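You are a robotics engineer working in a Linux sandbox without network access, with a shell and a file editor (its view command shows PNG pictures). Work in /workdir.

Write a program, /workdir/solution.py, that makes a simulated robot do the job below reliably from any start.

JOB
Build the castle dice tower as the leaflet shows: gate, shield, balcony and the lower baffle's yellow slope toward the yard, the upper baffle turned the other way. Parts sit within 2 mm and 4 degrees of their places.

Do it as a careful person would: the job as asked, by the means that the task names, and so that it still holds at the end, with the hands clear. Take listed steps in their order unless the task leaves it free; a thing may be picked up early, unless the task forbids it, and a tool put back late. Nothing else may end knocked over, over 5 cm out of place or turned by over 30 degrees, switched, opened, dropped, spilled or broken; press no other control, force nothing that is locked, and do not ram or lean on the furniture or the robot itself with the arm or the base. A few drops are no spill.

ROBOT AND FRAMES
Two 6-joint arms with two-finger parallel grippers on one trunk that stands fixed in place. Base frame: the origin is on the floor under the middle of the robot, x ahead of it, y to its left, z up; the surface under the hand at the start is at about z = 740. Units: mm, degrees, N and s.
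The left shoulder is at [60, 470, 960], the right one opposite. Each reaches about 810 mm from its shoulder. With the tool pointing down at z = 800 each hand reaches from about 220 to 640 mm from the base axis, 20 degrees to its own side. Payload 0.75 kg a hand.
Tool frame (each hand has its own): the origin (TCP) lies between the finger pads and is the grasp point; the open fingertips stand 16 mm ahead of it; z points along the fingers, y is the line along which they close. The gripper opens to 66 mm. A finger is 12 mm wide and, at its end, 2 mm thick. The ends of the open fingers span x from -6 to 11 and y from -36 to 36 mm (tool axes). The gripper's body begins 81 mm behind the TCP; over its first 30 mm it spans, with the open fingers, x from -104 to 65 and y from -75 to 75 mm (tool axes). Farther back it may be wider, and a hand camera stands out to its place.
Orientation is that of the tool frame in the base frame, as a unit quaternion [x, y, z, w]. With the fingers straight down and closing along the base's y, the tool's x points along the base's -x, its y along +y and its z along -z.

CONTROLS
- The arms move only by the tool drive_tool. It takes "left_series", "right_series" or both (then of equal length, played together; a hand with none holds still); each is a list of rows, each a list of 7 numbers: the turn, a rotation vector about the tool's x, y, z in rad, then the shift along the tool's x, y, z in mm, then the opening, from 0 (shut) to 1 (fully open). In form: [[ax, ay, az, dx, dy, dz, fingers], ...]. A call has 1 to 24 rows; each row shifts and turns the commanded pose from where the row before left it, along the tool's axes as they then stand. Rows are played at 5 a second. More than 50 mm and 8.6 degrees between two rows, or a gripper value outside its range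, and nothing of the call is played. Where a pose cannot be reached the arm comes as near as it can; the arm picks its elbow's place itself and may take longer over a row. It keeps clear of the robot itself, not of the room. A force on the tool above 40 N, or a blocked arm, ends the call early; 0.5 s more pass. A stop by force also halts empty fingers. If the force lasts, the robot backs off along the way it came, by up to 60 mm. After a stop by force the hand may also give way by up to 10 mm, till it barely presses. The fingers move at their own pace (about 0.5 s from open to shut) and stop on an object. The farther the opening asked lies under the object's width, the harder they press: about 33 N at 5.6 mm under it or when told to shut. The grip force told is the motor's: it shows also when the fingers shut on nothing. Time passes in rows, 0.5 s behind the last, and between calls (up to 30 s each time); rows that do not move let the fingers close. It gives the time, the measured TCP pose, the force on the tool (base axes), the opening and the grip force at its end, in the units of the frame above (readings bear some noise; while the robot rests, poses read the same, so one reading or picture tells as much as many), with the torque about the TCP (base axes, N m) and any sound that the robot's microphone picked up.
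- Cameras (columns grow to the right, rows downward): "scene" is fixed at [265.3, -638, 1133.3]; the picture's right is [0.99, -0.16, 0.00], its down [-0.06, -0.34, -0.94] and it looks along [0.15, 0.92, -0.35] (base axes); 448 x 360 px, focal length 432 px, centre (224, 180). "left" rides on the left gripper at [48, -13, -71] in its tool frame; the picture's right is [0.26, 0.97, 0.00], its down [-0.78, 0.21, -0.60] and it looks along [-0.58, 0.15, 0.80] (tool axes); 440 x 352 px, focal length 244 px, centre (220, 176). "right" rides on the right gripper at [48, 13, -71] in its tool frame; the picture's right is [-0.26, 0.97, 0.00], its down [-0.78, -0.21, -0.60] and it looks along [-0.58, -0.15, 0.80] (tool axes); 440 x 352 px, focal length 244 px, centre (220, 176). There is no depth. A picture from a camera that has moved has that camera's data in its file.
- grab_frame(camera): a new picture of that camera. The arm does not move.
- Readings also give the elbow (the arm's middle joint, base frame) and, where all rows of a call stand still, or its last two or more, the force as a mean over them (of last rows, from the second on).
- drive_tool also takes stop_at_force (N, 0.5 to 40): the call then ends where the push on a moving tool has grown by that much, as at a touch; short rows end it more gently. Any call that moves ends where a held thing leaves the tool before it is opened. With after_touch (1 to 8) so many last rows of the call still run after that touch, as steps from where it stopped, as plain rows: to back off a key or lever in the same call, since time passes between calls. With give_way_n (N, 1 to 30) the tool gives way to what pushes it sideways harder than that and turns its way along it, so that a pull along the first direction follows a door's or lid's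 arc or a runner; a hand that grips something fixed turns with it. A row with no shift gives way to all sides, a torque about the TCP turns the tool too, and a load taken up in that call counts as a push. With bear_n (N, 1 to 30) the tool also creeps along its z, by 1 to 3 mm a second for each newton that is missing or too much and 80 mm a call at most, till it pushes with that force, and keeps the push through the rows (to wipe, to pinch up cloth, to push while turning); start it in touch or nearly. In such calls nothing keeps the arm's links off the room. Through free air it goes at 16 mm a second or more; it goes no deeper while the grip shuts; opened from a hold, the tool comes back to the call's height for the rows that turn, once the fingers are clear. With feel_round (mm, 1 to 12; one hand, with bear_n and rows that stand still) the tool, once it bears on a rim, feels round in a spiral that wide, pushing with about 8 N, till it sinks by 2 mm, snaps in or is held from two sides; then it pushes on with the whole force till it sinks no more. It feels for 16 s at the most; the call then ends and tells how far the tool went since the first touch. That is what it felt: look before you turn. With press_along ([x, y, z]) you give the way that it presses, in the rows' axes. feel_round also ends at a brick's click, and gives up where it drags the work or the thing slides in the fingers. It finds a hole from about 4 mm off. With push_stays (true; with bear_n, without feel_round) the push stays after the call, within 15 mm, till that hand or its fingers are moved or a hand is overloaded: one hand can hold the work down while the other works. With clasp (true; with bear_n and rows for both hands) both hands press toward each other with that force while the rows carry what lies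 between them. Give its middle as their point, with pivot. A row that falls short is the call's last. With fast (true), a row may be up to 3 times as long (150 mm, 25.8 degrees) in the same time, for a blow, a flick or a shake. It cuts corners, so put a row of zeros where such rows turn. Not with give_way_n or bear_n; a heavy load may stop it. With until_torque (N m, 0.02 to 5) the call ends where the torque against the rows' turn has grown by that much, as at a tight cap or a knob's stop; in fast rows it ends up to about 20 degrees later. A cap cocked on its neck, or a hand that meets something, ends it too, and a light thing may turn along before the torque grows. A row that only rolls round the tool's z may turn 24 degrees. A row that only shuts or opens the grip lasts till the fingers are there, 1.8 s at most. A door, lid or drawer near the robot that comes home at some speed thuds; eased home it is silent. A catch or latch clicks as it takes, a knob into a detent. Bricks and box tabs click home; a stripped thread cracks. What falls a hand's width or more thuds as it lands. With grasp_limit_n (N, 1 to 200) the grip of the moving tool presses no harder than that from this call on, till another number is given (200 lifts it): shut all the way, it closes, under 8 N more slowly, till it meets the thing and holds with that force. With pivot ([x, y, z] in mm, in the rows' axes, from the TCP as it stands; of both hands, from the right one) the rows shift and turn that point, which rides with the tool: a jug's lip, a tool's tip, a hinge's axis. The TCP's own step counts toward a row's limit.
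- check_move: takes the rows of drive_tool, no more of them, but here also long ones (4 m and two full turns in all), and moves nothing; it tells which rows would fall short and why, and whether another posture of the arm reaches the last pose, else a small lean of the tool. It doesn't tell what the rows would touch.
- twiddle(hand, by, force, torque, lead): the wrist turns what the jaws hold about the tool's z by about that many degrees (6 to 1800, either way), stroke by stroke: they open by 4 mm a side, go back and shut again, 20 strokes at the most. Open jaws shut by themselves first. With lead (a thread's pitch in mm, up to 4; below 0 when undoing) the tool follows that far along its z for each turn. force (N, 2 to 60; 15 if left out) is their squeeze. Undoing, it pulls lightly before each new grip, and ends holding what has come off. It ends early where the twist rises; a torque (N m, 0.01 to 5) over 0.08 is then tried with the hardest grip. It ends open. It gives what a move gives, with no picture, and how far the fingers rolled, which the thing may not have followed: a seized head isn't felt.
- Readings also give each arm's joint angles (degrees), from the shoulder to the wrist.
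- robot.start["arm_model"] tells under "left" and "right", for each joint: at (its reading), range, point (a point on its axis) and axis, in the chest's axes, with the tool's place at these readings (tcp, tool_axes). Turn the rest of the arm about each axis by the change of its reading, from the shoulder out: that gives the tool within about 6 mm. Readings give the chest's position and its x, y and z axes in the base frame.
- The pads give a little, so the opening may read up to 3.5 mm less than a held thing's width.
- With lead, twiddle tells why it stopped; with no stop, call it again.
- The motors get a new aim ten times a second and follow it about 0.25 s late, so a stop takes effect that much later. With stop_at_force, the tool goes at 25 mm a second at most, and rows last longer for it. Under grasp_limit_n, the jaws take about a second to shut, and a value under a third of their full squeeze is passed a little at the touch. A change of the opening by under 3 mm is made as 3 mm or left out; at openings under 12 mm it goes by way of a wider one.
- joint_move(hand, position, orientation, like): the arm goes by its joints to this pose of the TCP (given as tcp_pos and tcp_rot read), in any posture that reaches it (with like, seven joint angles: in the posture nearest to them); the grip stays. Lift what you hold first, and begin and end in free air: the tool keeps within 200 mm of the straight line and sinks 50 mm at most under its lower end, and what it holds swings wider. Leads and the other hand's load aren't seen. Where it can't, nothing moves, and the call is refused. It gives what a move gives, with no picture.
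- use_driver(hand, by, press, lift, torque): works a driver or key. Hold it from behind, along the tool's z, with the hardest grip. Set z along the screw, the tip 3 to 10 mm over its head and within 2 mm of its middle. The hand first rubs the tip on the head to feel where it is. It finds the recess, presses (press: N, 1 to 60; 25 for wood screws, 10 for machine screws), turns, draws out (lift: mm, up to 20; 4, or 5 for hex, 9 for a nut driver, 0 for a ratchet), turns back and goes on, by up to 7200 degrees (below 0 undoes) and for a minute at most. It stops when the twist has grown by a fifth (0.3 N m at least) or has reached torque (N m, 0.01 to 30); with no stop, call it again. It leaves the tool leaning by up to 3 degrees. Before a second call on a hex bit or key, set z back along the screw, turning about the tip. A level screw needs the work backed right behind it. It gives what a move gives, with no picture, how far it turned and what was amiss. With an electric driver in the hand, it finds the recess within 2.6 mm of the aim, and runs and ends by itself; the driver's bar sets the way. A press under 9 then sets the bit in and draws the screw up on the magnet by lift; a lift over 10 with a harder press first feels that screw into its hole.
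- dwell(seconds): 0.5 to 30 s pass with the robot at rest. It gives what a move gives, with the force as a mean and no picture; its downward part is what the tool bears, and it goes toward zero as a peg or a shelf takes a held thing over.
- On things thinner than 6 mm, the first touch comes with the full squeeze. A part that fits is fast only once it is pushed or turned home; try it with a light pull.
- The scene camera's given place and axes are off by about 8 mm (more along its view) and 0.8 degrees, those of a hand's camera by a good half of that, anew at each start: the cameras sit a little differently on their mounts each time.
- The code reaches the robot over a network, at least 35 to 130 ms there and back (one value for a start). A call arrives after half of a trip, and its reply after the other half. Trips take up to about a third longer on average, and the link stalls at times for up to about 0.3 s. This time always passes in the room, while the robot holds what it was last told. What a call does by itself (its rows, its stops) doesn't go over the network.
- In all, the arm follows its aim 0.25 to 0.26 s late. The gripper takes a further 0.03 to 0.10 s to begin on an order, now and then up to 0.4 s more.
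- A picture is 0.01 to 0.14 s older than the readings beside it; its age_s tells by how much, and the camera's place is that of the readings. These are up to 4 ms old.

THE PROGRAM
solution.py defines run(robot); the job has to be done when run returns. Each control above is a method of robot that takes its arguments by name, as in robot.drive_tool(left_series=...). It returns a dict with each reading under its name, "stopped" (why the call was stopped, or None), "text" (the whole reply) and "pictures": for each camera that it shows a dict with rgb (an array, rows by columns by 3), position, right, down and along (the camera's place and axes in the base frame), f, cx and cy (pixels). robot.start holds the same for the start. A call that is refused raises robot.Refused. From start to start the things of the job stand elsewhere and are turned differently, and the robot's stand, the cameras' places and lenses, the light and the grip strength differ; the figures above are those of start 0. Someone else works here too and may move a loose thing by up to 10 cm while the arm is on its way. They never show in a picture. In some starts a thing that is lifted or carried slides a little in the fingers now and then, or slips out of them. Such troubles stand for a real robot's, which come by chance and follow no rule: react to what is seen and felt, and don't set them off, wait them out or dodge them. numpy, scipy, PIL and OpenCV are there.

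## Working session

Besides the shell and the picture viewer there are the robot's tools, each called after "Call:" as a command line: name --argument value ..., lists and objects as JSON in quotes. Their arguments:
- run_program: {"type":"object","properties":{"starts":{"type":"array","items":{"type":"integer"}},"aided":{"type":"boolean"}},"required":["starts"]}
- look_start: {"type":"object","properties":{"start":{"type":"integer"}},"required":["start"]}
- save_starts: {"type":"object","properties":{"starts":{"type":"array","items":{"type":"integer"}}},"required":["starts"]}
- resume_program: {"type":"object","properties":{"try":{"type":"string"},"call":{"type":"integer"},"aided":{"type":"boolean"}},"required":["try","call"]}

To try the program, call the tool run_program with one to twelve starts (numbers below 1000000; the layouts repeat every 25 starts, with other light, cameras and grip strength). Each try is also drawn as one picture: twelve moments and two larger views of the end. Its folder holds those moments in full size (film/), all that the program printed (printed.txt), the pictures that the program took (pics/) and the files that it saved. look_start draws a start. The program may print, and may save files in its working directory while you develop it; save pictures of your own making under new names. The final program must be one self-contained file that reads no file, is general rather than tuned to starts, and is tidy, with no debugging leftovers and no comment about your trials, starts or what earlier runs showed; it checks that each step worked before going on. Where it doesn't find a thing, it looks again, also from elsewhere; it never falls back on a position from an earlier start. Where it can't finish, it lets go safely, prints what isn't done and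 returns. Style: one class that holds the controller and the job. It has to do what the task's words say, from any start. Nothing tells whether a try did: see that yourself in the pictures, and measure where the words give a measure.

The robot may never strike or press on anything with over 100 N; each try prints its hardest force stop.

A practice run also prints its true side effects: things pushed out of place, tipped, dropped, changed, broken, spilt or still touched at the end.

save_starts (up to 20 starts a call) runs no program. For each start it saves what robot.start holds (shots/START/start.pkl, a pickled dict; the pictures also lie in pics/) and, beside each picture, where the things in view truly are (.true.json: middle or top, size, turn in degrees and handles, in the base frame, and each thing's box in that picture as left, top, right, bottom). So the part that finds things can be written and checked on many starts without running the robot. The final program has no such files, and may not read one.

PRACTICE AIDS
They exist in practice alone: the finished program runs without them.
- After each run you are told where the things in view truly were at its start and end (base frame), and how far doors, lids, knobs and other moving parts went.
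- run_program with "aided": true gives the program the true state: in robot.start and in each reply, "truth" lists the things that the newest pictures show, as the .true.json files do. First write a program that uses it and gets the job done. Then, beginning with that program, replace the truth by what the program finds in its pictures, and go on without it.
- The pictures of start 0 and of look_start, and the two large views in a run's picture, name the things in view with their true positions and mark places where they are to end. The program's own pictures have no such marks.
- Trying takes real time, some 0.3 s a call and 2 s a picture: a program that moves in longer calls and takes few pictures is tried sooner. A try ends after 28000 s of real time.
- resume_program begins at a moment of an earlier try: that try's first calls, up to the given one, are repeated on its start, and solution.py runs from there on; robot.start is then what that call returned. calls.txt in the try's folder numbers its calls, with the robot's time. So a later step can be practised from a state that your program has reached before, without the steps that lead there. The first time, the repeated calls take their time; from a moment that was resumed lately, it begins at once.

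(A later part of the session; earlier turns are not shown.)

```bash
cd /workdir && cat src/e_est.py
```

```text
# ---------------------------------------------------------------- the controller and the job

ARM_DOUBT = np.r_[1, 0.8, 0.8, 2, 2, 2.5, 0, 0.3, 0.4, 0, 0.3, 0, 6, 2, 2, 0.15, 0.15, 0.1, 1, 1, 1, 0.4, 0.4, 0.4]
ON_TABLE = np.array([1, 1, 0.003, 0.002, 0.002, 0.3])
ON_TOWER = np.array([1.5, 1.5, 2, 2.5, 2.5, 2])
ASKEW = np.array([0, 0, 2, 4, 4, 0])
CELL, MAP_LOW, MAP_HIGH = 5, (100, -800), (1200, 800)
SLOTS = 20
SURE = 150  # lead, in pixels, that settles a part's kind and front
# The leaflet's steps after the courtyard, each with its place in the courtyard's frame.
RIM_Y = 32.2
STEPS = [("ramp", shift(0, RIM_Y, 16)), ("gate", shift(0, RIM_Y, 16)), ("baffle", shift(0, RIM_Y, 56)),
         ("shield", shift(0, RIM_Y, 72)), ("baffle", shift(0, RIM_Y, 100) @ turn("z", 180)), ("balcony", shift(0, RIM_Y, 116)),
         ("crown", shift(0, RIM_Y, 144)), ("turret", shift(21, RIM_Y + 27, 166))]
# How a part is led in: the corner that goes first and where it waits over the seat, the tilt towards that corner,
# the sideways offsets with which it first clears its mate and then leans on it, how far it then dips, still tilted,
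# and the offset with which it is levelled.
LEAD_IN = dict.fromkeys(ACROSS, Bag(corner=(25, 31, 0), at=(0, 0, 2), tilt=(5.5, 4.5), clear=2.3, lean=-1.2, dip=0, level=0)) | dict(
    ramp=Bag(corner=(21.5, 27.5, 0), at=(0, 0, 2), tilt=(6, 5), clear=-2.3, lean=1.2, dip=0, level=2.6),
    gate=Bag(corner=(21.7, 0, 0), at=(0, 1.3, 23), tilt=(6, 0), clear=1.7, lean=-1, dip=5.5, level=0))
# A part that stands higher than this over its place isn't in.
PROUD = dict.fromkeys(ACROSS, 3.2) | dict(ramp=4)
# A joint rests about SAG beyond its aim, give or take its FRICTION, and moves in jerks of about JERK.
SAG = np.array([0, 0.9, 0, 0.15, 0.1, -0.1])
FRICTION = np.array([0.15, 1.2, 0.45, 0.2, 0.3, 0.22])
JERK = np.array([0.07, 0.12, 0.1, 0.15, 0.17, 0.2])
SPARE = np.array([4, 3, 15, 4, 8, 9])
BACK_OFF, LIFT = 55, 25


class Trouble(Exception):
    """A step didn't work; the scene has to be looked at again."""


class Castle:
    def __init__(self, robot):
        self.robot = robot
        self.arms = {side: Bag(side=side, slot=slice(24 * k, 24 * k + 24), mount=nominal_mount(side),
                               friction=FRICTION, opening=66, held=None, table=None, parked=False, engaged=False)
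                     for k, side in enumerate(SHOULDERS)}
        self.pictures, self.hints, self.fallen = [], [], set()
        self.backdrop = self.headroom = self.site = None
        self.start_afresh()
        self.read(robot.start)

    # ------------------------------------------------------------ estimating

    def start_afresh(self):
        self.bodies, self.cov = [], np.diag(np.r_[ARM_DOUBT, ARM_DOUBT, np.zeros(6 * SLOTS)] ** 2)
        for arm in self.arms.values():
            arm.errors = np.zeros(24)

    def camera(self, pic, errors=None):
        return true_tool(pic.arm.side, pic.q, pic.arm.errors if errors is None else errors) @ pic.arm.mount

    def add_body(self, kind, T, doubt):
        first = min(set(range(48, len(self.cov), 6)) - {body.slot.start for body in self.bodies})
        body = Bag(kind=kind, members=[(MODELS[kind], np.eye(4))], slot=slice(first, first + 6), step=-1, since=0,
                   lead=np.inf, support=1, peeks=0, misses=0, lost=False)
        self.bodies.append(body)
        self.reset(body, T, doubt)
        return body

    def forget(self, body):
        self.bodies = [other for other in self.bodies if other is not body]

    def reset(self, body, T, doubt):
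        """Gives a body a new pose; pictures taken so far say nothing more about it."""
        body.T, body.since = T, self.clock
        self.cov[body.slot], self.cov[:, body.slot] = 0, 0
        self.loosen(body, doubt)

    def loosen(self, body, doubt):
        """Admits that a body may have moved by so much along and about the base's axes."""
        axes = np.kron(np.eye(2), body.T[:3, :3])
        self.cov[body.slot, body.slot] += axes.T @ np.diag(np.square(doubt)) @ axes

    def scenery(self, pic, but=None):
        """The other bodies as the picture's camera should see them."""
        view = inverse(self.camera(pic))
        pic.up = view[:3, 2]
        return [(m, view @ body.T @ place) for body in self.bodies if body is not but for m, place in body.members]

    def hidden_from(self, pic, body):
        """Pixels where something else stands before a body."""
        distance = norm(apply(inverse(self.camera(pic)) @ body.T, body.members[-1][0].centre))
        return pic.hand_mask | covered(pic, [(m, T) for m, T in self.scenery(pic, body) if norm(apply(T, m.centre)) < distance], 3)

    def measure(self, pic, body, hidden=None, mercy=0.6):
        """Fits a body to a picture. The verdict is "found", "absent" or "unseen"."""
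        arm, members, T = pic.arm, body.members, inverse(self.camera(pic)) @ body.T
        least_paint = 0.55 if len(members) == 1 else 0.3  # the tower's inside is too dark to show its paints
        centre = apply(members[-1][1], members[-1][0].centre)
        distance = norm(apply(T, centre))
        m = Bag(verdict="unseen", H=np.zeros((6, len(self.cov))))
        if distance > 520 or apply(T, centre)[2] < 0.5 * distance - 40:
            return m
        m.H[:, arm.slot] = untwist(inverse(self.camera(pic, arm.errors + 0.01 * np.eye(24)) @ T) @ body.T).T / 0.01
        m.H[:, body.slot] = np.eye(6)
        shake = untwist(inverse(T) @ twist(np.diag([0.25, 0.25, 0.25, 0.06, 0.06, 0.06])) @ T)
        m.noise = shake.T @ shake + np.diag(np.square([0.15, 0.15, 0.3, 0.3, 0.3, 0.15])) * (distance / 130) ** 2
        if body.kind == "ramp":  # being pale, it looks a little too big and so too near
            eye = np.r_[inverse(T)[:3, 3] - centre, 0, 0, 0]
            m.noise += np.outer(eye, eye) * 0.02 ** 2
        m.doubt = m.H @ self.cov @ m.H.T

        hidden = self.hidden_from(pic, body) if hidden is None else hidden
        reach = min(45, 3 * np.sqrt(np.linalg.eigvalsh(m.doubt[:3, :3])[-1]) * pic.f / distance)
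        reach *= reach > 6
        match = paint_match(pic, [(model, T @ place) for model, place in members], hidden, reach, mercy)
        if match.visible < np.clip((0.5 if reach else 0.15) * match.area, 100, 2500):
            return m
        if match.score < 0.6 * least_paint * match.visible:
            m.verdict = "absent"
            return m
        others = pic.hand + self.scenery(pic, body)
        m.fit = fit(pic, members, slid(pic, T, centre, match.shift), others, 2 * (m.doubt + m.noise))
        if not m.fit:
            return m
        m.match = paint_match(pic, [(model, m.fit.T @ place) for model, place in members], hidden, 0, mercy)
        m.offset = untwist(inverse(T) @ m.fit.T)
        damping = np.linalg.inv(np.eye(6) + m.fit.info @ m.noise)
        m.info, m.pull = damping @ m.fit.info, damping @ (m.fit.pull + m.fit.info @ m.offset)
        strain = np.linalg.solve(np.eye(6) + m.info @ m.doubt, m.pull)
        likely = m.fit.quality > max(0.25 + reach / 350, np.sqrt(strain @ m.doubt @ strain) / 5 - 0.5)
        m.verdict = "found" if likely and m.match.score > least_paint * m.match.visible else "absent"
        return m

    def absorb(self, m):
        """Kalman update of arms and bodies from one fit."""
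        gain = self.cov @ m.H.T @ np.linalg.inv(np.eye(6) + m.info @ m.H @ self.cov @ m.H.T)
        change = gain @ m.pull
        self.cov -= gain @ m.info @ m.H @ self.cov
        self.cov = (self.cov + self.cov.T) / 2
        for arm in self.arms.values():
            arm.errors = arm.errors + change[arm.slot]
        for body in self.bodies:
            body.T = body.T @ twist(change[body.slot])

    def observe(self, pic, body):
        m = self.measure(pic, body)
        if m.verdict == "found":
            self.absorb(m)
        return m.verdict

    def observe_all(self, pic, but=None):
        view = inverse(self.camera(pic))
        bodies = sorted(self.bodies, key=lambda body: norm((view @ body.T)[:2, 3]))
        return [(body, self.observe(pic, body)) for body in bodies if body is not but]

    # ------------------------------------------------------------ finding the parts

    def ground(self, pic, pixels, height=0):
        """Where the pixels' rays come down to this height over the table."""
        camera = self.camera(pic)
        ray = rays(pic, pixels) @ camera[:3, :3].T
        return camera[:3, 3] + ray * (TABLE_Z + height - camera[2, 3]) / np.minimum(ray[..., 2:], -1e-3)

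    def blobs(self, pic):
        """Patches on the table that nothing known explains, and the mask of what is explained."""
        hidden = pic.hand_mask | covered(pic, self.scenery(pic), 9)
        places = self.ground(pic, grid((0, 0), pic.size, 1))
        if self.backdrop is not None:
            hidden |= on_map(self.backdrop, places) > 0
        solid = cv2.morphologyEx(((pic.odds[GREEN] < 0.5) & ~hidden).astype(np.uint8), cv2.MORPH_CLOSE, np.ones((3, 3), np.uint8))
        count, labels, stats, middles = cv2.connectedComponentsWithStats(solid)
        found = []
        for k in range(1, count):
            mask, centre = labels == k, self.ground(pic, middles[k], 15)
            distance = norm(centre - self.camera(pic)[:3, 3])
            area = stats[k, cv2.CC_STAT_AREA] * (distance / pic.f) ** 2
            if np.ptp(places[mask], axis=0).max() > 300 or not (200 < centre[0] < 860 and abs(centre[1]) < 680):
                hidden |= mask
            elif area > 180 and distance < 480:
                found.append(Bag(mask=mask, centre=centre, distance=distance, area=area))
        return sorted(found, key=lambda blob: blob.distance), hidden

    def guesses(self, pic, blob, hidden, kind):
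        """Scores and poses for a kind of part on a blob, in each heading and each way that it may lie."""
        model, view = MODELS[kind], inverse(self.camera(pic))
        paints = pic.odds[:, blob.mask].mean(1)
        if paints[np.unique(model.paint)].sum() < 0.55 or not 0.15 < blob.area / (4 * model.half[:2].prod()) < 3.5:
            return
        for rest in RESTS[kind][:None if kind in self.fallen else 1]:
            for yaw in range(0, 1 if kind == "turret" and rest[2, 2] == 1 else 360, 12):
                T = shift(*blob.centre[:2], TABLE_Z) @ turn("z", yaw) @ rest
                match = paint_match(pic, [(model, view @ T)], hidden, 0.5 * model.half.max() * pic.f / blob.distance)
                if match.visible > 0.6 * match.area:
                    centre = apply(T, model.centre)
                    moved = self.ground(pic, project(pic, apply(view, centre)) + match.shift, centre[2] - TABLE_Z)
                    yield match.score - 0.3 * (match.area - match.visible), kind, pose(moved - centre) @ T

    def identify(self, pic, blob, hidden, kinds):
        """Fits the best guesses for a blob and adds the part that explains it."""
        def try_out(kind, T):
            body = self.add_body(kind, T, ON_TABLE * [3, 3, 1, 1, 1, 18] + ASKEW * (kind in self.fallen))
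            m = self.measure(pic, body, hidden, mercy=0.4 * (kind in self.fallen))
            self.forget(body)
            return m

        guesses = [guess for kind in kinds for guess in self.guesses(pic, blob, hidden, kind)]
        tried, fits, pixels = [], [], blob.mask.sum()
        for score, kind, T in sorted(guesses, key=lambda guess: -guess[0]):
            if score < 0.3 * pixels or len(tried) == (10 if self.fallen else 5):
                break
            if any(kind == other and norm(untwist(inverse(place) @ T)[3:]) < 30 for other, place in tried):
                continue
            tried.append((kind, T))
            m = try_out(kind, T)
            if (m.verdict == "found" and m.fit.quality > 0.33 and m.match.score > 0.6 * max(pixels, m.match.visible)
                    and share_in_view(pic, apply(m.fit.T, SKINS[kind]), hidden) > 0.65):
                self.trace("   guess", kind, T[2, :3], heading(T), m.match.score / pixels, m.fit.quality)
                fits.append((m.match.score / pixels + m.fit.quality, kind, on_table(kind, T @ twist(m.offset))))
        for _, kind, T in sorted(fits, key=lambda option: -option[0]):
            m = try_out(kind, T)
            if m.verdict == "found":
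                body = self.add_body(kind, T, ON_TABLE * 50 + ASKEW * (kind in self.fallen))
                self.absorb(m)
                body.since, body.lead = pic.clock, 0
                return

    def discover(self, pic, kinds):
        blobs, hidden = self.blobs(pic)
        for blob in blobs:
            if covered(pic, self.scenery(pic), 5)[blob.mask].mean() < 0.3:
                self.identify(pic, blob, hidden, kinds)

    def review(self, body, kinds):
        """Weighs kind and front of a body over its best pictures; gives the lead over the runner-up and the support."""
        shots = []
        for pic in [pic for pic in self.pictures if pic.clock >= body.since]:
            view, hidden = inverse(self.camera(pic)), self.hidden_from(pic, body)
            shots.append((paint_match(pic, [(MODELS[body.kind], view @ body.T)], hidden).visible, pic, view, hidden))
        shots = [shot for shot in sorted(shots, key=lambda shot: -shot[0])[:6] if shot[0] > 0]
        ranking = []
        for kind in kinds:
            if abs(MODELS[kind].half[0] - MODELS[body.kind].half[0]) < 4:
                changes = turn("z", np.arange(0, 1 if kind == "turret" else 360, 90))
                if kind in self.fallen:
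                    changes = np.vstack([changes, changes @ shift(z=2 * MODELS[kind].half[2]) @ DOWN])
                ranking += [(sum(paint_match(pic, [(MODELS[kind], view @ body.T @ change)], hidden, 1).score
                                 for _, pic, view, hidden in shots), kind, change) for change in changes]
        if not ranking:
            body.support = 0
            return
        ranking.sort(key=lambda option: -option[0])
        score, body.kind, change = ranking[0]
        body.members, body.T = [(MODELS[body.kind], np.eye(4))], body.T @ change
        if not np.allclose(change, np.eye(4)):
            self.loosen(body, ON_TABLE * 3 + ASKEW * (body.kind in self.fallen))
        body.lead = score - (ranking[1][0] if len(ranking) > 1 else min(score, 0)) + body.peeks * SURE / 3
        body.support = score / max(1, sum(shot[0] for shot in shots))

    def map_table(self):
        """Where the table is bare in the pictures, and where the leaflet and other big things stand."""
        cells = grid(MAP_LOW, MAP_HIGH, CELL)
        points = np.concatenate([cells, np.full(cells.shape[:2] + (1,), TABLE_Z)], -1)
        green, seen = np.zeros(cells.shape[:2]), np.zeros(cells.shape[:2])
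        for pic in self.pictures:
            local = apply(inverse(self.camera(pic)), points)
            at = np.where(local[..., 2:] > 20, project(pic, local), -9).astype(np.float32)
            clear = cv2.remap((~pic.hand_mask).astype(np.uint8), at[..., 0], at[..., 1], cv2.INTER_NEAREST)
            green += clear * (cv2.remap(pic.odds[GREEN], at[..., 0], at[..., 1], cv2.INTER_LINEAR) > 0.7)
            seen += clear
        bare = (green > 0.25 * seen).astype(np.uint8)
        bare = cv2.morphologyEx(bare, cv2.MORPH_OPEN, np.ones((3, 3), np.uint8))
        count, labels, stats, _ = cv2.connectedComponentsWithStats(bare)
        table = labels == 1 + stats[1:, cv2.CC_STAT_AREA].argmax()
        for body in self.bodies:
            model = MODELS[body.kind]
            table |= (np.abs(apply(inverse(body.T), points) - model.centre)[..., :2] < model.half[:2] + 12).all(-1)
        backdrop = cv2.morphologyEx((~table).astype(np.uint8), cv2.MORPH_OPEN, np.ones((27, 27), np.uint8))
        self.backdrop = cv2.dilate(backdrop, np.ones((7, 7), np.uint8)) & ~table
        self.room = CELL * cv2.distanceTransform(1 - self.backdrop, cv2.DIST_L2, 5)
        tall = self.backdrop & (seen > 0) & (cells[..., 0] > 560)
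        self.headroom = CELL * cv2.distanceTransform(1 - tall, cv2.DIST_L2, 5)

    def loose(self, kind=None):
        return [body for body in self.bodies if kind in (None, body.kind) and len(body.members) == 1]

    def doubtful(self):
        return [body for body in self.bodies if body.lead < SURE]

    def missing(self, lead=0):
        """Kinds of which not all parts are known with this lead."""
        have = [model for body in self.bodies if body.lead >= lead for model, _ in body.members]
        have += [MODELS[arm.held.kind] for arm in self.arms.values() if arm.held]
        return [kind for kind, count in STOCK.items() if sum(model is MODELS[kind] for model in have) < count]

    def sort_out(self):
        """Reviews the doubtful parts, knowing which kinds the sure ones leave over, and drops what is no part."""
        for _ in range(2):
            for body in self.doubtful():
                self.review(body, self.missing(SURE))
        for kind, count in STOCK.items():
            for k, body in enumerate(sorted(self.loose(kind), key=lambda body: (body.lead < SURE, -body.support))):
                if body.support < 0.42 or k >= count and body.lead >= SURE:
                    self.forget(body)

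    def cross_check(self, bodies, least):
        """Keeps those of the bodies that all pictures so far bear out this well."""
        for body in bodies:
            body.since = 0
            self.review(body, STOCK)
            self.trace("   votes", body.kind, body.support)
            if body.support < least:
                self.forget(body)

    def take_stock(self, new):
        """Finds the parts in the pictures so far; the first pass over them also calibrates the arms."""
        self.start_afresh()
        self.pictures = new + self.pictures
        for pic in self.pictures:
            self.observe_all(pic)
            self.discover(pic, STOCK)
        self.cross_check(self.bodies, 0.6)
        self.sort_out()
        self.map_table()
        for least, pic in itertools.product((0.6, 0.45), self.pictures):
            if len(self.bodies) < sum(STOCK.values()):
                self.discover(pic, self.missing(SURE))
                self.cross_check([body for body in self.bodies if body.since], least)
        self.sort_out()
        self.map_table()
```

```bash
cd /workdir && cat src/f_move.py; cat cfg.json stub.py wrap.py drive.py
```

```text
    # ------------------------------------------------------------ moving

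    def note(self, text):
        print(f"{self.clock:6.1f} s  {text}")

    def read(self, reply):
        self.clock = reply["clock"]
        for side, arm in self.arms.items():
            arm.reading = pose(reply[side + "_tcp_pos"], Rotation.from_quat(reply[side + "_tcp_rot"]).as_matrix())
            arm.q, arm.gap = joints_for(side, arm.reading), reply[side + "_finger_gap"]
            arm.angles = reply[side + "_joint angles"]

    def tool(self, arm, q=None):
        return true_tool(arm.side, arm.q if q is None else q, arm.errors)

    def take_aim(self, arm):
        """Makes the arm's commanded pose known: the rows of drive_tool count from it."""
        arm.aim, arm.sag = arm.reading, SAG
        self.read(self.robot.joint_move(hand=arm.side, position=arm.aim[:3, 3].tolist(), like=list(arm.angles),
                                        orientation=Rotation.from_matrix(arm.aim[:3, :3]).as_quat().tolist()))

    def play(self, arm, aims):
        rows, last = [], arm.aim
        for aim in aims:
            step = untwist(inverse(last) @ aim)
            count = int(max(norm(step[:3]) / 48, norm(step[3:]) / 8.4)) + 1
            for between in [last @ twist(step * k / count) for k in range(1, count)] + [aim]:
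                d, last = untwist(inverse(last) @ between), between
                rows.append([*np.radians(d[3:]).tolist(), *d[:3].tolist(), arm.opening / 66])
        arm.parked, arm.aim = False, None
        for first in range(0, len(rows), 24):
            reply = self.robot.drive_tool(**{arm.side + "_series": rows[first:first + 24]})
            self.read(reply)
            if arm.held and self.slipped(arm):
                raise Trouble(f"the {arm.held.kind} slipped out of the {arm.side} hand")
            if reply["stopped"]:
                raise Trouble(f"the {arm.side} arm was stopped: {reply['stopped']}")
        arm.aim = last

    def slipped(self, arm):
        return arm.gap < arm.held.gap - max(2, 0.3 * arm.held.gap)

    def set_fingers(self, arm, opening):
        if opening != arm.opening:
            arm.opening = opening
            self.play(arm, [arm.aim] * 3)

    def follow(self, arm, path, free=True):
        """Takes the joints through these readings, one a row, aiming ahead by their friction, which free moves teach."""
        path = np.where(np.abs(path - arm.q).max(0) > 0.5 * JERK, path, arm.q)
        way, aims = np.zeros(6), []
        for before, q in zip([arm.q, *path], path):
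            way = np.where(np.abs(q - before) > 0.002, np.sign(q - before), way)
            aims.append(q + way * arm.friction)
        # The last aim takes the pull off the joints, so that they don't creep on.
        self.play(arm, links(arm.side, np.array(aims + aims[-1:] * 2 + [path[-1]]) - arm.sag)[2])
        overshoot = free * way * np.clip(arm.q - path[-1], -0.6, 0.6)
        arm.sag = arm.sag + 0.25 * way * overshoot
        arm.friction = np.clip(arm.friction - 0.2 * overshoot, 0.4 * FRICTION, 3 * FRICTION)

    def glide(self, arm, T, step=9, free=True):
        """Moves the tool along a short straight line."""
        start = self.tool(arm)
        d = untwist(inverse(start) @ T)
        shares = np.linspace(0, 1, int(max(norm(d[:3]) / step, norm(d[3:]) / 4)) + 2)[1:, None]
        path = readings_for(arm.side, start @ twist(d * shares), arm.errors)
        if not within_limits(path).all():
            raise Trouble(f"the {arm.side} arm can't follow a straight line here")
        self.follow(arm, path, free)

    def settle(self, arm, T, point, slack, tries, free=True):
        """Nudges single joints until the frame `point` of the tool is within the slack of its place at T."""
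        for attempt in range(tries + 1):
            now = self.tool(arm) @ point
            motion = untwist(inverse(now) @ self.tool(arm, arm.q + 0.01 * np.eye(6)) @ point).T / 0.01 / np.c_[slack]
            error = untwist(inverse(now) @ T @ point) / slack
            if norm(error) < 1 + 0.06 * attempt or attempt == tries:
                return norm(error)
            options = []
            for used in map(np.array, itertools.product((False, True), repeat=6)):
                d = used * np.linalg.solve((motion * used).T @ (motion * used) + np.eye(6), (motion * used).T @ error)
                if used.any() and (np.abs(d) > 0.5 * JERK)[used].all():
                    options.append((norm(error - motion @ d) ** 2 + 0.5 * ((motion * JERK * used) ** 2).sum(), d))
            if not options:
                return norm(error)
            self.follow(arm, arm.q + min(options, key=lambda option: option[0])[1][None], free)

    # ------------------------------------------------------------ keeping clear

    def obstacles(self, *but):
        return [(m, body.T @ place) for body in self.bodies if not any(body is other for other in but) for m, place in body.members]

    def clearance(self, arm, q, gap, obstacles, held=None):
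        """Least room round arm, hand and held part at each of the postures q."""
        balls = hand_points(gap)
        if held:
            balls = np.vstack([balls, np.c_[apply(held.T, SKINS[held.kind]), np.full(len(SKINS[held.kind]), 3)]])
        elbow, wrist, _ = links(arm.side, q)
        forearm = np.linspace(wrist[:, :3, 3], elbow[:, :3, 3], 9, axis=1)
        points = np.concatenate([apply(self.tool(arm, q), balls[:, :3]), forearm], 1)
        radii = np.r_[balls[:, 3], np.full(9, 52)] + np.zeros(points.shape[:2])
        height = points[..., 2] - TABLE_Z
        room = np.minimum(height, norm(np.maximum(points[..., ::2] - STAND_EDGE, 0))) - radii
        if self.headroom is not None:
            leaning = points - np.clip(height - radii, 0, 270)[..., None] * [0.3, 0, 0]
            room = np.minimum(room, np.maximum(on_map(self.headroom, leaning), height - 275) - radii - 4)
        for model, T in obstacles:
            near = norm(points - apply(T, model.centre)) < norm(model.half) + radii + 20
            room[near] = np.minimum(room[near], distance_to(model, apply(inverse(T), points[near])) - radii[near])
        return room.min(1)

    def can_take(self, arm, poses, gap, obstacles, held=None):
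        q = readings_for(arm.side, poses, arm.errors)
        return bool(within_limits(q, SPARE / 2).all()) and self.clearance(arm, q, gap, obstacles, held).min() > 0

    def steps_between(self, arm, a, b):
        tools = links(arm.side, np.linspace(a, b, 5))[2]
        steps = untwist(inverse(tools[:-1]) @ tools[1:])
        return max(norm(steps[:, :3]).sum() / 32, norm(steps[:, 3:]).sum() / 6.5)

    def route(self, arm, goal):
        """Postures to pass on a short clear way to the posture goal."""
        obstacles = self.obstacles()
        ends = np.array([arm.q, goal])
        tools = links(arm.side, ends)[2]
        inward = np.stack([-np.cos(np.radians(ends[:, 0])), -np.sin(np.radians(ends[:, 0])), [0, 0]], -1)
        nodes = [joints_for(arm.side, pose(inward * pull + [0, 0, rise]) @ tools)
                 for rise in (25, 50, 100, 160, 230) for pull in (0, 70, 170)]
        nodes += [joints_for(arm.side, self.over_table(arm, reach, ends[:, 0], z)) * [1, 1, 1, 1, 1, 0] + ends * [0, 0, 0, 0, 0, 1]
                  for reach, z in ((330, 900), (330, 1040), (480, 1030))]
        nodes = np.vstack(nodes)
        nodes = nodes[within_limits(nodes, SPARE / 2)]
        nodes = np.vstack([ends, nodes[self.clearance(arm, nodes, arm.gap, obstacles, arm.held) > 8]])
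        room = np.minimum(self.clearance(arm, nodes, arm.gap, obstacles, arm.held) - 2, 10)
        places = links(arm.side, nodes)[2][:, :3, 3]
        lengths = norm(places[:, None] - places) + 1.5 * np.abs(nodes[:, None] - nodes).max(-1) + 50
        queue, done = [(0, 0, [0])], set()
        while queue:
            _, length, path = heapq.heappop(queue)
            here = path[-1]
            if here in done:
                continue
            if here:
                a, b = nodes[path[-2]], nodes[here]
                count = int(3 * self.steps_between(arm, a, b)) + 2
                need = np.minimum(np.minimum(room[path[-2]] + 1.5 * np.arange(count), room[here] + 1.5 * np.arange(count)[::-1]), 10)
                if (self.clearance(arm, np.linspace(a, b, count), arm.gap, obstacles, arm.held) < need).any():
                    continue
            if here == 1:
                return nodes[path[1:]]
            done.add(here)
            for k in set(range(len(nodes))) - done:
                heapq.heappush(queue, (length + lengths[here, k] + lengths[k, 1] * (k != 1), length + lengths[here, k], path + [k]))
        raise Trouble(f"no clear way for the {arm.side} arm")

    def over_table(self, arm, reach, swing, z):
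        """Tool pose pointing down, so far from the shoulder and in this direction."""
        return shift(*SHOULDERS[arm.side][:2], z) @ turn("z", swing) @ shift(x=reach) @ DOWN

    def travel(self, arm, T):
        for other in self.arms.values():
            if other is not arm:
                self.park(other)
        self.go(arm, T)

    def go(self, arm, T):
        goal = readings_for(arm.side, T, arm.errors)
        if not within_limits(goal):
            raise Trouble(f"out of the {arm.side} arm's reach")
        for q in self.route(arm, goal):
            self.follow(arm, np.linspace(arm.q, q, int(self.steps_between(arm, arm.q, q)) + 2)[1:])

    def park(self, arm):
        if not arm.parked:
            self.go(arm, self.over_table(arm, 300, -4 * np.sign(SHOULDERS[arm.side][1]), 960))
            arm.parked = True

    # ------------------------------------------------------------ looking

    def snap(self, arm):
        shot = self.robot.grab_frame(camera=arm.side)["pictures"][arm.side]
        return Bag(arm=arm, q=arm.q, gap=arm.gap, shot=shot, clock=self.clock)

    def develop(self, pic):
        vars(pic).update(vars(make_picture(pic.shot, pic.arm.table)))
        pic.up = inverse(self.camera(pic))[:3, 2]
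        pic.hand = finger_scene(pic.arm.mount, pic.gap)
        if pic.arm.held:
            self.follow_held(pic)
            pic.hand.append((MODELS[pic.arm.held.kind], inverse(pic.arm.mount) @ pic.arm.held.T))
        pic.hand_mask = covered(pic, pic.hand)
        pic.arm.picture = pic
        return pic

    def look(self, arm):
        return self.develop(self.snap(arm))

    def follow_held(self, pic):
        """Finds how the held part sits in the fingers; it may have slid along them."""
        arm, held = pic.arm, pic.arm.held
        model, others, fingers = MODELS[held.kind], pic.hand + self.scenery(pic), covered(pic, pic.hand, 3)

        def refit(T, doubt, odds):
            spread = untwist(inverse(T) @ PADS @ twist(np.diag(doubt)) @ inverse(PADS) @ T)
            found = fit(pic, [(model, np.eye(4))], inverse(arm.mount) @ T, others, spread.T @ spread)
            if not found:
                return Bag(T=T, quality=0, merit=0)
            match = paint_match(pic, [(model, found.T)], fingers, mercy=0.5)
            merit = odds * found.quality ** 2 * match.score ** 3 / max(match.visible, 1) ** 2
            return Bag(T=arm.mount @ found.T, quality=found.quality, merit=merit)

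        def best_of(fits):
            return max(fits, key=lambda found: found.merit)

        unmoved, near = refit(held.T, (0.7, 0.5, 0.7, 0.6, 1, 0.6), 1), (3, 0.8, 3, 1, 4, 1)
        best = best_of([unmoved, refit(held.T, near, 0.88), refit(held.T, (7, 1, 7, 2, 10, 2), 0.8)]
                       + [refit(shift(z=slide) @ held.T, (1.5, 0.6, 3, 0.8, 2 + slide / 2, 0.8), 0.85) for slide in (5, 10, 15, 20)])
        if best.quality < 0.33:
            best = best_of([best] + [refit(PADS @ turn("y", angle) @ inverse(PADS) @ held.T, (4, 1, 4, 2, 7, 2), 0.7)
                                     for angle in range(-75, 76, 15) if angle])
        if best is not unmoved:
            best = best_of([best, refit(best.T, near, 0.8)])
        held.quality = best.quality
        if best.quality > 0.25:
            held.T = best.T

    def viewpoints(self, wanted, count):
        """Tool poses from which the cameras best see the wanted cells of the table (which they discount)."""
        cells = grid(MAP_LOW, MAP_HIGH, CELL)[::4, ::4]
        points = np.concatenate([cells, np.full(cells.shape[:2] + (1,), TABLE_Z + 15)], -1)
        options, obstacles = [], self.obstacles()
        for arm in self.arms.values():
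            shot = self.robot.start["pictures"][arm.side]
            lens = make_picture(shot, 0)
            blind = np.pad(covered(lens, finger_scene(arm.mount, 66)), 1, constant_values=True)
            free = cv2.distanceTransform((~blind).astype(np.uint8), cv2.DIST_L2, 3)
            for reach, swing, z in itertools.product((250, 310, 370, 430, 490), range(0, 73, 8), (940, 1000)):
                T = self.over_table(arm, reach, -swing * np.sign(SHOULDERS[arm.side][1]), z)
                if T[0, 3] > 205 and self.can_take(arm, np.array([T, shift(z=-20) @ T]), 66, obstacles):
                    local = apply(inverse(T @ arm.mount), points)
                    at = np.where(local[..., 2:] > 20, project(lens, local), -9).astype(np.float32)
                    border = cv2.remap(free, at[..., 0], at[..., 1], cv2.INTER_NEAREST) * norm(local) / lens.f
                    options.append((arm, T, np.clip((border - 25) / 25, 0, 1) * np.clip((480 - norm(local)) / 200, 0, 1)))
        chosen = []
        for _ in range(count):
            arm, T, sees = options.pop(int(np.argmax([(sees * wanted).sum() for _, _, sees in options])))
            wanted *= 1 - 0.85 * sees
            chosen.append((arm, T))
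        return sorted(chosen, key=lambda view: (view[0].side, -abs(view[1][1, 3])))

    def survey(self):
        """Looks over the table until all parts are found; the first pictures also calibrate the cameras."""
        x, y = np.moveaxis(grid(MAP_LOW, MAP_HIGH, CELL)[::4, ::4], -1, 0)
        wanted = ((x > 220) & (x < 780) & (np.abs(y) < 580)) * np.where(np.abs(y) < 420, 1, 0.5)
        for count in (14, 6, 6, 6):
            raw = []
            for arm, T in self.viewpoints(wanted, count):
                self.travel(arm, T)
                raw.append(self.snap(arm))
            for arm in self.arms.values():
                if arm.table is None:
                    shots = [pic.shot for pic in raw if pic.arm is arm] + [self.robot.start["pictures"][arm.side]]
                    arm.table = table_colour(shots)
                    brightest = dict(shots[0], rgb=np.max([shot["rgb"] for shot in shots], 0))
                    arm.mount = find_mount(make_picture(brightest, arm.table), arm.side, arm.gap)
            self.take_stock([self.develop(pic) for pic in raw])
            while self.doubtful():
                self.peek(self.doubtful()[0])
            if not self.missing():
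                return
            self.note(f"still looking for: {', '.join(self.missing())}")

    def vantage(self, face, slant):
        """Arm and tool pose to look at a frame from its -y side, as slanting as reach allows up to this sine."""
        yaw, lean = np.mgrid[0:360:15, -60:61:12].reshape(2, -1)
        tools, options = face @ turn("z", yaw) @ DOWN @ turn("y", lean) @ shift(z=-110), []
        for arm in self.arms.values():
            eye, q = (inverse(face) @ tools @ arm.mount)[:, :3, 3], readings_for(arm.side, tools, arm.errors)
            costs = np.maximum(eye[:, 1] / norm(eye), -slant) + np.abs(lean) / 600 + np.abs(q[:, 3]) / 400 + 0.1 * arm.parked
            options += [(costs[k], arm, tools[k]) for k in np.flatnonzero(within_limits(q, SPARE))]
        for _, arm, T in sorted(options, key=lambda option: option[0]):
            if self.can_take(arm, np.array([T, shift(z=-20) @ T]), 66, self.obstacles()):
                return arm, T
        raise Trouble("no place to look from")

    def peek(self, body):
        """Looks at the front of a part whose kind or heading is in doubt, and the next time at its back."""
        self.note(f"taking another look at the {body.kind}")
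        spot = body.T @ inverse(nearest_rest(body.kind, body.T))
        face = spot @ turn("z", 180 * body.peeks) @ shift(0, -MODELS[body.kind].half[1], 15)
        body.peeks += 1
        if not self.attempt(lambda: self.inspect(*self.vantage(face, 0.55))):
            self.sort_out()

    def inspect(self, arm, T):
        """Looks at the parts with the open hand from this pose."""
        self.set_fingers(arm, 66)
        self.travel(arm, T)
        self.update(self.look(arm))
{"actions":70,"troubles":10,"resume":"","repeat":0}
import sys; sys.path.insert(0,'/workdir')
from wrap import run
# development wrapper: logs, checkpoints, resume
import os,sys,pickle,time,json,traceback,copyreg,io
os.environ['OMP_NUM_THREADS']=os.environ['OPENBLAS_NUM_THREADS']='1'
from h import *
ALL={**MODELS,**{('f',k):v for k,v in FINGERS.items()}}
class P(pickle.Pickler):
    def persistent_id(s,o):
        for k,v in ALL.items():
            if o is v: return k
        if isinstance(o,(Rob,io.IOBase)): return 'x'
class U(pickle.Unpickler):
    def persistent_load(s,k): return ALL.get(k)
def thin(pic):
    d={k:v for k,v in vars(pic).items() if k not in('rgb','tint','odds')}; return Bag(**d)
def fatten(pic):
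    vars(pic).update(vars(make_picture(pic.shot,pic.arm.table))); return pic
def dump(c,f):
    pics=c.pictures; ap={s:getattr(a,'picture',None) for s,a in c.arms.items()}
    c.pictures=[thin(p) for p in pics]
    for s,a in c.arms.items(): a.picture=thin(ap[s]) if ap[s] else None
    with open(f,'wb') as o: P(o).dump(vars(c))
    c.pictures=pics
    for s,a in c.arms.items(): a.picture=ap[s]
def undump(f,cls=None):
    c=object.__new__(cls or Castle); vars(c).update(U(open(f,'rb')).load())
    for p in c.pictures+[a.picture for a in c.arms.values() if a.picture]: fatten(p)
    return c
class Rob:
    def __init__(s,r,n=0): s.r=r; s.n=n; s.start=r.start; s.Refused=r.Refused; s.truth=None; s.drop=0; s.last=r.start
    def __getattr__(s,k):
        f=getattr(s.r,k)
        def g(**a):
            s.n+=1
            if k=='drive_tool' and s.drop:
                rows=list(a.values())[0]
                if len(rows)>6:
                    i=np.random.randint(0,len(rows)-5)
                    for r in rows[i:i+3]: r[6]=min(1,(s.drop+5)/66)
                    s.drop=0
            o=f(**a)
            if k=='grab_frame': s.truth=o.get('truth')
            else: s.last=o
            return o
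        return g
def F(v): return ' '.join(str(np.round(x,2)) if not isinstance(x,str) else x for x in v)
class Dev(Castle):
    def trace(s,*v): print(f'  [{s.robot.n} {s.clock:.0f}s]',F(v),file=s.log,flush=True)
    def note(s,t): print(f'[{s.robot.n} {s.clock:.0f}s {time.time()-s.t0:.0f}r]',t,file=s.log,flush=True)
    def look(s,arm):
        pic=s.snap(arm); s.k+=1
        # state before the picture is used, for replay
        keep=s.pictures; s.pictures=[]; maps=s.backdrop,s.room,s.headroom; s.backdrop=s.room=s.headroom=None
        s.raw=pic; s.truth=s.robot.truth; dump(s,f'look{s.k:03d}.pkl'); s.pictures=keep; s.backdrop,s.room,s.headroom=maps; s.raw=None
        before=arm.held.T if arm.held else None
        s.develop(pic); s.trace(f'look{s.k}',*(['held',arm.held.quality,untwist(arm.held.T@inverse(before))] if arm.held else []))
        return pic
    def observe(s,pic,body):
        m=s.measure(pic,body)
        if m.verdict=='found': s.absorb(m)
        if s.k and (getattr(s,'focus',None)==body.slot or m.verdict=='absent' or m.verdict=='found' and (getattr(s,'focus',None) is None or np.abs(m.offset[:3]).max()>3)):
            s.trace('    ',body.kind,m.verdict,*([m.fit.quality,m.match.score/max(1,m.match.visible),int(m.fit.length),m.offset] if getattr(m,'fit',None) else []))
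        return m.verdict
    def sight(s,arm,body):
        s.focus=body.slot
        try: return super().sight(arm,body)
        finally: s.focus=None
    def settle(s,arm,T,point,slack,tries,free=True):
        n=s.robot.n; e0=untwist(inverse(T@point)@s.tool(arm)@point); r=super().settle(arm,T,point,slack,tries,free)
        s.trace('  settle',s.robot.n-n,e0,'>',untwist(inverse(T@point)@s.tool(arm)@point),r); return r
    def seat(s,arm,place):
        for i in range(s.repeat*(arm.held.kind in s.cfg.get('kinds',STOCK))):
            super().seat(arm,place); s.withdraw(arm)
        return super().seat(arm,place)
    def lead_in(s,arm,place):
        V=s.cfg.get('variants',{}).get(arm.held.kind)
        if V:
            s.nv=getattr(s,'nv',os.getpid())+1; vars(LEAD_IN[arm.held.kind]).update(V[s.nv%len(V)]); s.trace('VAR',s.nv%len(V))
        super().lead_in(arm,place)
    def take(s,arm,body,grip):
        super().take(arm,body,grip)
        s.drops=getattr(s,'drops',[])
        if s.drops.count(body.kind)<1 and np.random.rand()<s.cfg.get('drop',{}).get(body.kind,0):
            s.drops.append(body.kind); s.robot.drop=arm.gap; s.note('DROP')
    def advance(s):
        dump(s,f'ck{s.robot.n:04d}.pkl'); super().advance()
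def run(robot):
    cfg=json.load(open('/workdir/cfg.json')); rob=Rob(robot); t0=time.time()
    if robot.start['clock']>0.5:
        c=undump(cfg['resume'],Dev); rob.n=int(cfg['resume'][-8:-4]); c.robot=rob; c.read(robot.start); c.resumed=True
    else: c=Dev(rob); c.k=0; c.resumed=False; c.room=None
    c.log=open('log.txt','w'); c.t0=t0; c.cfg=cfg; np.random.seed(os.getpid()); c.repeat=cfg.get('repeat',0)
    try: exec(open('/workdir/drive.py').read(),{**globals(),'c':c,'cfg':cfg})
    except Exception: traceback.print_exc(file=c.log); print(traceback.format_exc()[-300:])
    dump(c,f'ck{rob.n:04d}.pkl'); c.note('end'); print('calls',rob.n,'real %.0f'%(time.time()-t0),'members',[len(b.members) for b in c.bodies if b.kind=='yard'])
if not c.resumed: c.begin()
c.note('found '+' '.join(f"{b.kind}({b.T[0,3]:.0f},{b.T[1,3]:.0f},{heading(b.T):.0f};{b.lead:.0f})" for b in c.bodies))
tr=0
for i in range(cfg['actions']):
    if c.done() or any(len(b.members)>=cfg.get('until',99) for b in c.bodies): break
    try: c.advance()
    except Trouble as t:
        c.note('TROUBLE '+str(t)); tr+=1+3*('t find' in str(t))
        if tr>=cfg.get('troubles',3): break
```

```bash
cd /workdir && sed -n 1,300p src/g_job.py
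```

```text
    def give_up(self, body):
        """Notes that a body isn't where it was."""
        self.hints.append(body.T[:3, 3])
        body.lost = True
        if len(body.members) == 1:
            self.forget(body)

    def update(self, pic, but=None):
        """Follows the parts in a picture; those that have gone are searched for in it."""
        for body, verdict in self.observe_all(pic, but):
            if verdict == "absent" and len(body.members) == 1:
                self.give_up(body)
        if self.missing() or self.doubtful():
            self.pictures.append(pic)
            self.discover(pic, self.missing())
            self.sort_out()

    def sight(self, arm, body):
        """Looks at a body that is being worked on."""
        pic = self.look(arm)
        if self.observe(pic, body) != "found":
            self.give_up(body)
        self.update(pic, body)
        if body.lost:
            raise Trouble(f"the {body.kind} isn't where it was")

    def find_tower(self, pic):
        """Tries the half-built tower at places round the one where it stood."""
        tower, last, view = self.tower, self.tower.T, inverse(self.camera(pic))
        middle, guesses = apply(last, [0, RIM_Y, 0]), []
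        for x, y, yaw in itertools.product(range(-90, 91, 30), range(-90, 91, 30), range(-30, 31, 15)):
            T = shift(x, y) @ last @ turn("z", yaw)
            match = paint_match(pic, [(m, view @ T @ place) for m, place in tower.members], pic.hand_mask, 20, 0.6)
            at = project(pic, apply(view, middle + [x, y, 0]))
            guesses.append((match.score / match.area, pose(np.subtract(*self.ground(pic, np.array([at + match.shift, at])))) @ T))
        for _, T in sorted(guesses, key=lambda guess: -guess[0])[:6]:
            self.reset(tower, T, ON_TABLE * [5, 5, 100, 100, 100, 20])
            m = self.measure(pic, tower)
            if m.verdict == "found" and m.fit.quality > 0.35:
                self.absorb(m)
                tower.lost = False
                return
        tower.T = last

    def search_top(self, pic):
        """Tries whether the missing part of the next step has landed on the tower."""
        kind, place = STEPS[len(self.tower.members) - 1]
        if kind in self.missing():
            body = self.add_body(kind, self.tower.T @ place @ shift(z=3), 2.5 * ON_TOWER)
            m = self.measure(pic, body, mercy=0.3)
            self.trace("   top", kind, m.verdict, *([m.fit.quality, m.match.score / m.match.visible, m.match.visible / m.match.area, m.offset] if m.verdict == "found" else []))
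            if m.verdict == "found" and m.fit.quality > 0.38 and m.match.score > 0.7 * m.match.visible:
                self.absorb(m)
            else:
                self.forget(body)

    def all_there(self):
        return not self.missing() and not any(body.lost for body in self.bodies)

    def look_again(self):
        """Searches for missing parts, first round the places where they were last."""
        cells = grid(MAP_LOW, MAP_HIGH, CELL)[::4, ::4]
        near = sum(np.exp(-(norm(cells - hint[:2]) / 110) ** 2) for hint in self.hints)
        wanted = (near + 0.02) * (self.backdrop[::4, ::4] == 0)
        for count in (2, 2, 4, 8):
            if count > 2:
                self.fallen |= set(self.missing()) - {"yard"}
            for arm, T in self.viewpoints(wanted, count):
                self.inspect(arm, T)
                if "yard" not in self.missing():
                    (self.find_tower if self.tower.lost else self.search_top)(arm.picture)
                if self.doubtful() or self.all_there():
                    return
        self.hints = []
        raise Trouble(f"can't find the {' and the '.join(self.missing() or ['tower'])}")

    # ------------------------------------------------------------ planning

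    @property
    def tower(self):
        for body in self.bodies:
            if body.kind == "yard":
                return body
        raise Trouble("the yard isn't where it was")

    def in_reach(self, arm, tools):
        """Whether the arm reaches these tool poses, and also backed off and lifted from them."""
        poses = np.array([tools, tools @ shift(z=-BACK_OFF), shift(z=LIFT) @ tools])
        return within_limits(readings_for(arm.side, poses, arm.errors), SPARE).all(0)

    def has_room(self, arm, kind, T, tool, grip, obstacles):
        """Whether the open hand gets to this tool pose at a part at T, and the part can be lifted."""
        empty, laden = tool @ shift(z=np.array([0, -12, -25, -BACK_OFF])), shift(z=np.array([6, LIFT])) @ tool
        if not (self.can_take(arm, empty, grip.opening, obstacles + [(MODELS[kind], T)]) and self.can_take(arm, laden, grip.width, obstacles)):
            return False
        apart = [(m, place) for m, place in obstacles if distance_to(m, apply(inverse(place) @ T, SKINS[kind])).min() > 3]
        return self.can_take(arm, laden, grip.width, apart, Bag(kind=kind, T=grip.held))

    def ways_to_take(self, kind, T, grips, obstacles):
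        """Arms and grips for a part at the pose T, the easiest first."""
        tools, options = T @ np.array([grip.approach for grip in grips]), []
        for arm in self.arms.values():
            q = readings_for(arm.side, tools, arm.errors)
            strain = np.abs(q[:, 5]) / 400 + np.abs(q[:, 3]) / 60 + 15 / q[:, 2]
            possible = self.in_reach(arm, tools) & (tools[:, 2, 2] < -0.55)
            options += [(grips[k].cost + strain[k], arm, k) for k in np.flatnonzero(possible)]
        for _, arm, k in sorted(options, key=lambda option: option[0]):
            if self.has_room(arm, kind, T, tools[k], grips[k], obstacles):
                yield arm, grips[k]

    def queue(self):
        """The loose parts in the order of the steps still to do, up to the first that is missing."""
        parts = []
        for step in range(len(self.tower.members) - 1, len(STEPS)):
            free = [body for body in self.loose(STEPS[step][0]) if not any(body is other for other in parts)]
            if not free:
                break
            parts.append(min(free, key=lambda body: norm(body.T[:3, 3] - self.site[:3, 3])))
            parts[-1].step = step
        return parts

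    def place_for(self, arm, grip, step):
        """The step's place in the courtyard's frame (the turret's heading is free), if the arm reaches it."""
        kind, place = STEPS[step]
        places = place @ turn("z", np.arange(0, 360 if kind == "turret" else 1, 15))
        tools = self.site @ places @ inverse(grip.held)
        q = readings_for(arm.side, tools, arm.errors)
        for k in np.argsort(0.03 * np.abs(q[:, 5]) - q[:, 2]):
            if self.in_reach(arm, tools[k]) and self.can_take(arm, tools[k:k + 1], grip.opening, []):
                return places[k]
        return None

    def planned_tower(self, steps):
        return [(MODELS["yard"], self.site)] + [(MODELS[kind], self.site @ place) for kind, place in STEPS[:steps]]

    def direct_way(self, body, T):
        """Arm, grip and place to bring a part from the pose T to the tower when its turn comes."""
        gone = [other for other in self.bodies if other.step <= body.step]
        for arm, grip in self.ways_to_take(body.kind, T, FITTING_GRIPS[body.kind], self.planned_tower(body.step) + self.obstacles(*gone)):
            place = self.place_for(arm, grip, body.step)
            if place is not None:
                return arm, grip, place
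        return None

    def suits(self, sites):
        """Whether both arms can build a whole tower on courtyards at these poses."""
        good = (sites @ [0, RIM_Y, 0, 1])[..., 0] > 275
        for arm, (kind, place) in itertools.product(self.arms.values(), (STEPS[0], STEPS[-2])):
            good &= np.any([self.in_reach(arm, sites @ place @ inverse(grip.held)) for grip in FITTING_GRIPS[kind][:2]], 0)
        return good

    def near_yard(self, poses, kind, T):
        """Whether a part at T is too near to courtyards at these poses."""
        local = apply(inverse(poses) @ T, SKINS[kind])
        return norm(np.maximum(np.abs(local[..., :2]) - MODELS["yard"].half[:2], 0)).min(-1) < 15

    def in_the_way(self, slide, kind, T):
        """Whether the sliding courtyard, or the hand that holds it, would meet a part at T."""
        return self.near_yard(slide.poses, kind, T).any() or not self.can_take(slide.arm, slide.tools, 24, [(MODELS[kind], T)])

    def plan_slide(self):
        """A way to slide the heavy courtyard to where both arms reach the tower, with few parts in the way."""
        tower, parts = self.tower, [body for body in self.bodies if body.kind != "yard"]
        x, y, yaw = np.mgrid[290:351:10, -20:21:10, 0:360:10].reshape(3, -1)
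        sites, swing = shift(x, y, TABLE_Z) @ turn("z", yaw) @ shift(y=-RIM_Y), wrap(yaw - heading(tower.T))
        paths = pose(np.linspace(tower.T[:3, 3], sites[:, :3, 3], 12)) @ turn("z", heading(tower.T) + np.linspace(0, swing, 12))
        margins, from_leaflet = (on_map(values, apply(paths, SKINS["yard"])).min(-1) for values in (self.room, self.headroom))
        costs = np.hypot(x - 60, np.abs(y) + 470) / 25 + np.maximum(25 - margins[-1], 0) / 10 + np.abs(swing) / 200
        for body in parts:
            crowded = np.hypot(x - body.T[0, 3], y - body.T[1, 3]) < 135
            costs += np.maximum(self.near_yard(paths, body.kind, body.T).any(0), 0.7 * crowded)
        for arm in self.arms.values():
            costs += sum(1.0 - self.in_reach(arm, sites @ STEPS[-2][1] @ inverse(grip.held)) for grip in FITTING_GRIPS["crown"][:2])
        good = self.suits(sites) & (margins[6:] > 0).all(0) & (from_leaflet >= np.minimum(from_leaflet[0] - 5, 25)).all(0)
        best, options = [k for k in np.argsort(costs) if good[k]][:40], []
        for arm, grip in itertools.islice(self.ways_to_take("yard", tower.T, MOVING_GRIPS["yard"], self.obstacles(tower)), 12):
            for k in best:
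                tools = self.as_far_as_possible(arm, paths[:, k] @ inverse(grip.held))
                if len(tools) > 3:
                    cost = costs[k] + 0.4 * grip.cost + (len(tools) < 12) * (3 - len(tools) / 6)
                    options.append(Bag(arm=arm, grip=grip, poses=paths[:, k], tools=tools, cost=cost))
        return min(sorted(options, key=lambda slide: slide.cost)[:12], default=None,
                   key=lambda slide: slide.cost + sum(self.in_the_way(slide, body.kind, body.T) for body in parts) / 2)

    def as_far_as_possible(self, arm, tools):
        """The first of these tool poses, as long as the hand can follow them and leave them."""
        q = readings_for(arm.side, tools, arm.errors)
        fine = self.in_reach(arm, tools) & (np.abs(np.diff(q, axis=0, prepend=q[:1])) < 40).all(1)
        for back in (0, BACK_OFF):
            fine[fine] = self.clearance(arm, readings_for(arm.side, tools[fine] @ shift(z=-back), arm.errors), 24, []) > 0
        return tools[:np.argmin([*fine, False])]

    def plan_move(self, kind, ways, targets, costs, obstacles, accept=lambda T: True):
        """Arm, grip and target for moving a part to one of the target poses."""
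        options = []
        for rank, (arm, grip) in enumerate(itertools.islice(ways, 10)):
            tools = targets @ inverse(grip.held)
            q = readings_for(arm.side, tools, arm.errors)
            total = np.where(self.in_reach(arm, tools), costs + 0.4 * grip.cost + 0.03 * rank + np.abs(q[:, 3]) / 80, np.inf)
            options += [(total[k], arm, grip, targets[k]) for k in np.argsort(total)[:40] if total[k] < np.inf]
        for _, arm, grip, T in sorted(options, key=lambda option: option[0]):
            if self.has_room(arm, kind, T, T @ inverse(grip.held), grip, obstacles) and accept(T):
                return arm, grip, T
        return None

    def free_spots(self, kind, obstacles):
        """Poses on the table well away from its edges and from the obstacles, with a cost for each."""
        spots = grid((270, -560), (570, 561), 20).reshape(-1, 2)
        points = np.c_[spots, np.full(len(spots), TABLE_Z + 8)]
        room = np.min([norm(np.maximum(np.abs(apply(inverse(T), points) - m.centre)[:, :2] - m.half[:2], 0)) for m, T in obstacles], 0)
        room -= norm(MODELS[kind].half[:2])
        reach = np.min([norm(spots - shoulder[:2]) for shoulder in SHOULDERS.values()], 0)
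        edge = on_map(self.room, spots)
        costs = (3 * np.exp(-room / 20) + 3 * np.exp((55 - edge) / 20) + ((reach - 400) / 110) ** 2
                 + 3 * np.exp((140 - norm(spots - apply(self.site, [0, RIM_Y, 0])[:2])) / 30))
        best = [k for k in np.argsort(costs) if room[k] > 12 and edge[k] > 50][:160]
        poses = shift(*spots[best].T[..., None], TABLE_Z) @ turn("z", np.arange(0, 360, 15))
        return poses.reshape(-1, 4, 4), np.repeat(costs[best], 24)

    def plan_aside(self, body, slide):
        """A move of a part, out of the courtyard's way, to a spot from which it can go straight to the tower."""
        obstacles = self.obstacles(body) + self.planned_tower(0)
        spots, costs = self.free_spots(body.kind, obstacles + ([(MODELS["yard"], T) for T in slide.poses] if slide else []))
        if body.T[2, 2] < 0.8:
            return self.plan_righting(body, spots, costs)
        ways = self.ways_to_take(body.kind, body.T, MOVING_GRIPS[body.kind], self.obstacles(body))
        return self.plan_move(body.kind, ways, spots, costs + norm(spots[:, :2, 3] - body.T[:2, 3]) / 400, obstacles,
                              lambda T: self.direct_way(body, T) and not (slide and self.in_the_way(slide, body.kind, T)))

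    def plan_righting(self, body, spots, costs):
        """A move that stands a fallen part up, or else lays it so that the next move gets it further."""
        kind, obstacles, onward = body.kind, self.obstacles(body), []
        for rest in RESTS[kind][:2] + [nearest_rest(kind, body.T)]:
            grips = [grip for grip in TUMBLING_GRIPS[kind] if (rest @ inverse(grip.held))[2, 2] < -0.65]
            move = self.plan_move(kind, self.ways_to_take(kind, body.T, grips, obstacles), spots @ rest, costs, obstacles,
                                  lambda T: not onward or any(self.ways_to_take(kind, T, onward, obstacles)))
            if move:
                return move
            onward += grips
        return None

    def blockers(self, body):
        """The parts that hinder taking a body, for the grip that has fewest."""
        others = [other for other in self.loose() if other is not body and other is not self.tower]
        ways = self.ways_to_take(body.kind, body.T, MOVING_GRIPS[body.kind], self.obstacles(body, *others))
        groups = [[other for other in others if not self.has_room(arm, body.kind, body.T, body.T @ grip.approach, grip,
                                                                  [(MODELS[other.kind], other.T)])]
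                  for arm, grip in itertools.islice(ways, 12)]
        return min(filter(None, groups), key=len, default=[])

    def next_action(self):
        """What to do next: make room, move the courtyard or put the next part on."""
        tower = self.tower
        self.site, slide = tower.T, None
        if len(tower.members) == 1 and not self.suits(tower.T):
            slide = self.plan_slide()
            self.site = slide.poses[-1] if slide else shift(310, -RIM_Y, TABLE_Z)
        parts = self.queue()
        if self.site is tower.T:
            awkward = [body for body in parts if not self.direct_way(body, body.T)]
        elif slide:
            awkward = [body for body in parts if self.in_the_way(slide, body.kind, body.T)]
            if not awkward:
                return lambda: self.slide_yard(slide)
        else:
            awkward = self.blockers(tower)
        for _ in range(3):
            for body in sorted(awkward, key=lambda body: body.T[0, 3]):
                move = self.plan_aside(body, slide)
                if move:
                    return lambda: self.move(body, *move)
            way = self.site is tower.T and self.direct_way(parts[0], parts[0].T)
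            if way:
                return lambda: self.build_on(parts[0], *way)
            awkward = [other for body in awkward for other in self.blockers(body)]
        raise Trouble(f"found no way to get at the {parts[0].kind if self.site is tower.T else 'yard'}")

    # ------------------------------------------------------------ handling the parts

    def grasp(self, arm, body, grip):
        self.set_fingers(arm, grip.opening)
        self.travel(arm, body.T @ grip.approach @ shift(z=-BACK_OFF))
        self.loosen(body, ON_TABLE * [3, 3, 1, 1, 1, 15])
        self.sight(arm, body)
        slack, arm.engaged = np.array([1.5, 1.2, 2.5, 1.5, 1.5, 1.5]), True
        self.glide(arm, body.T @ grip.approach @ shift(z=-40))
        self.settle(arm, body.T @ grip.approach @ shift(z=-40), np.eye(4), 1.3 * slack, 3)
        self.glide(arm, body.T @ grip.approach)
        self.settle(arm, body.T @ grip.approach, np.eye(4), slack, 3)
        self.sight(arm, body)
        off = untwist(inverse(self.tool(arm)) @ body.T @ grip.approach) * [1, 0, 1, 0, 1, 0]
        self.set_fingers(arm, 0)
        if abs(arm.gap + 1 - grip.width) > 3:
            self.set_fingers(arm, grip.opening)
            self.loosen(body, ON_TABLE * 8)
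            body.misses += 1
            if body.misses > 1:
                self.give_up(body)
            raise Trouble(f"no proper grip on the {body.kind}")
```

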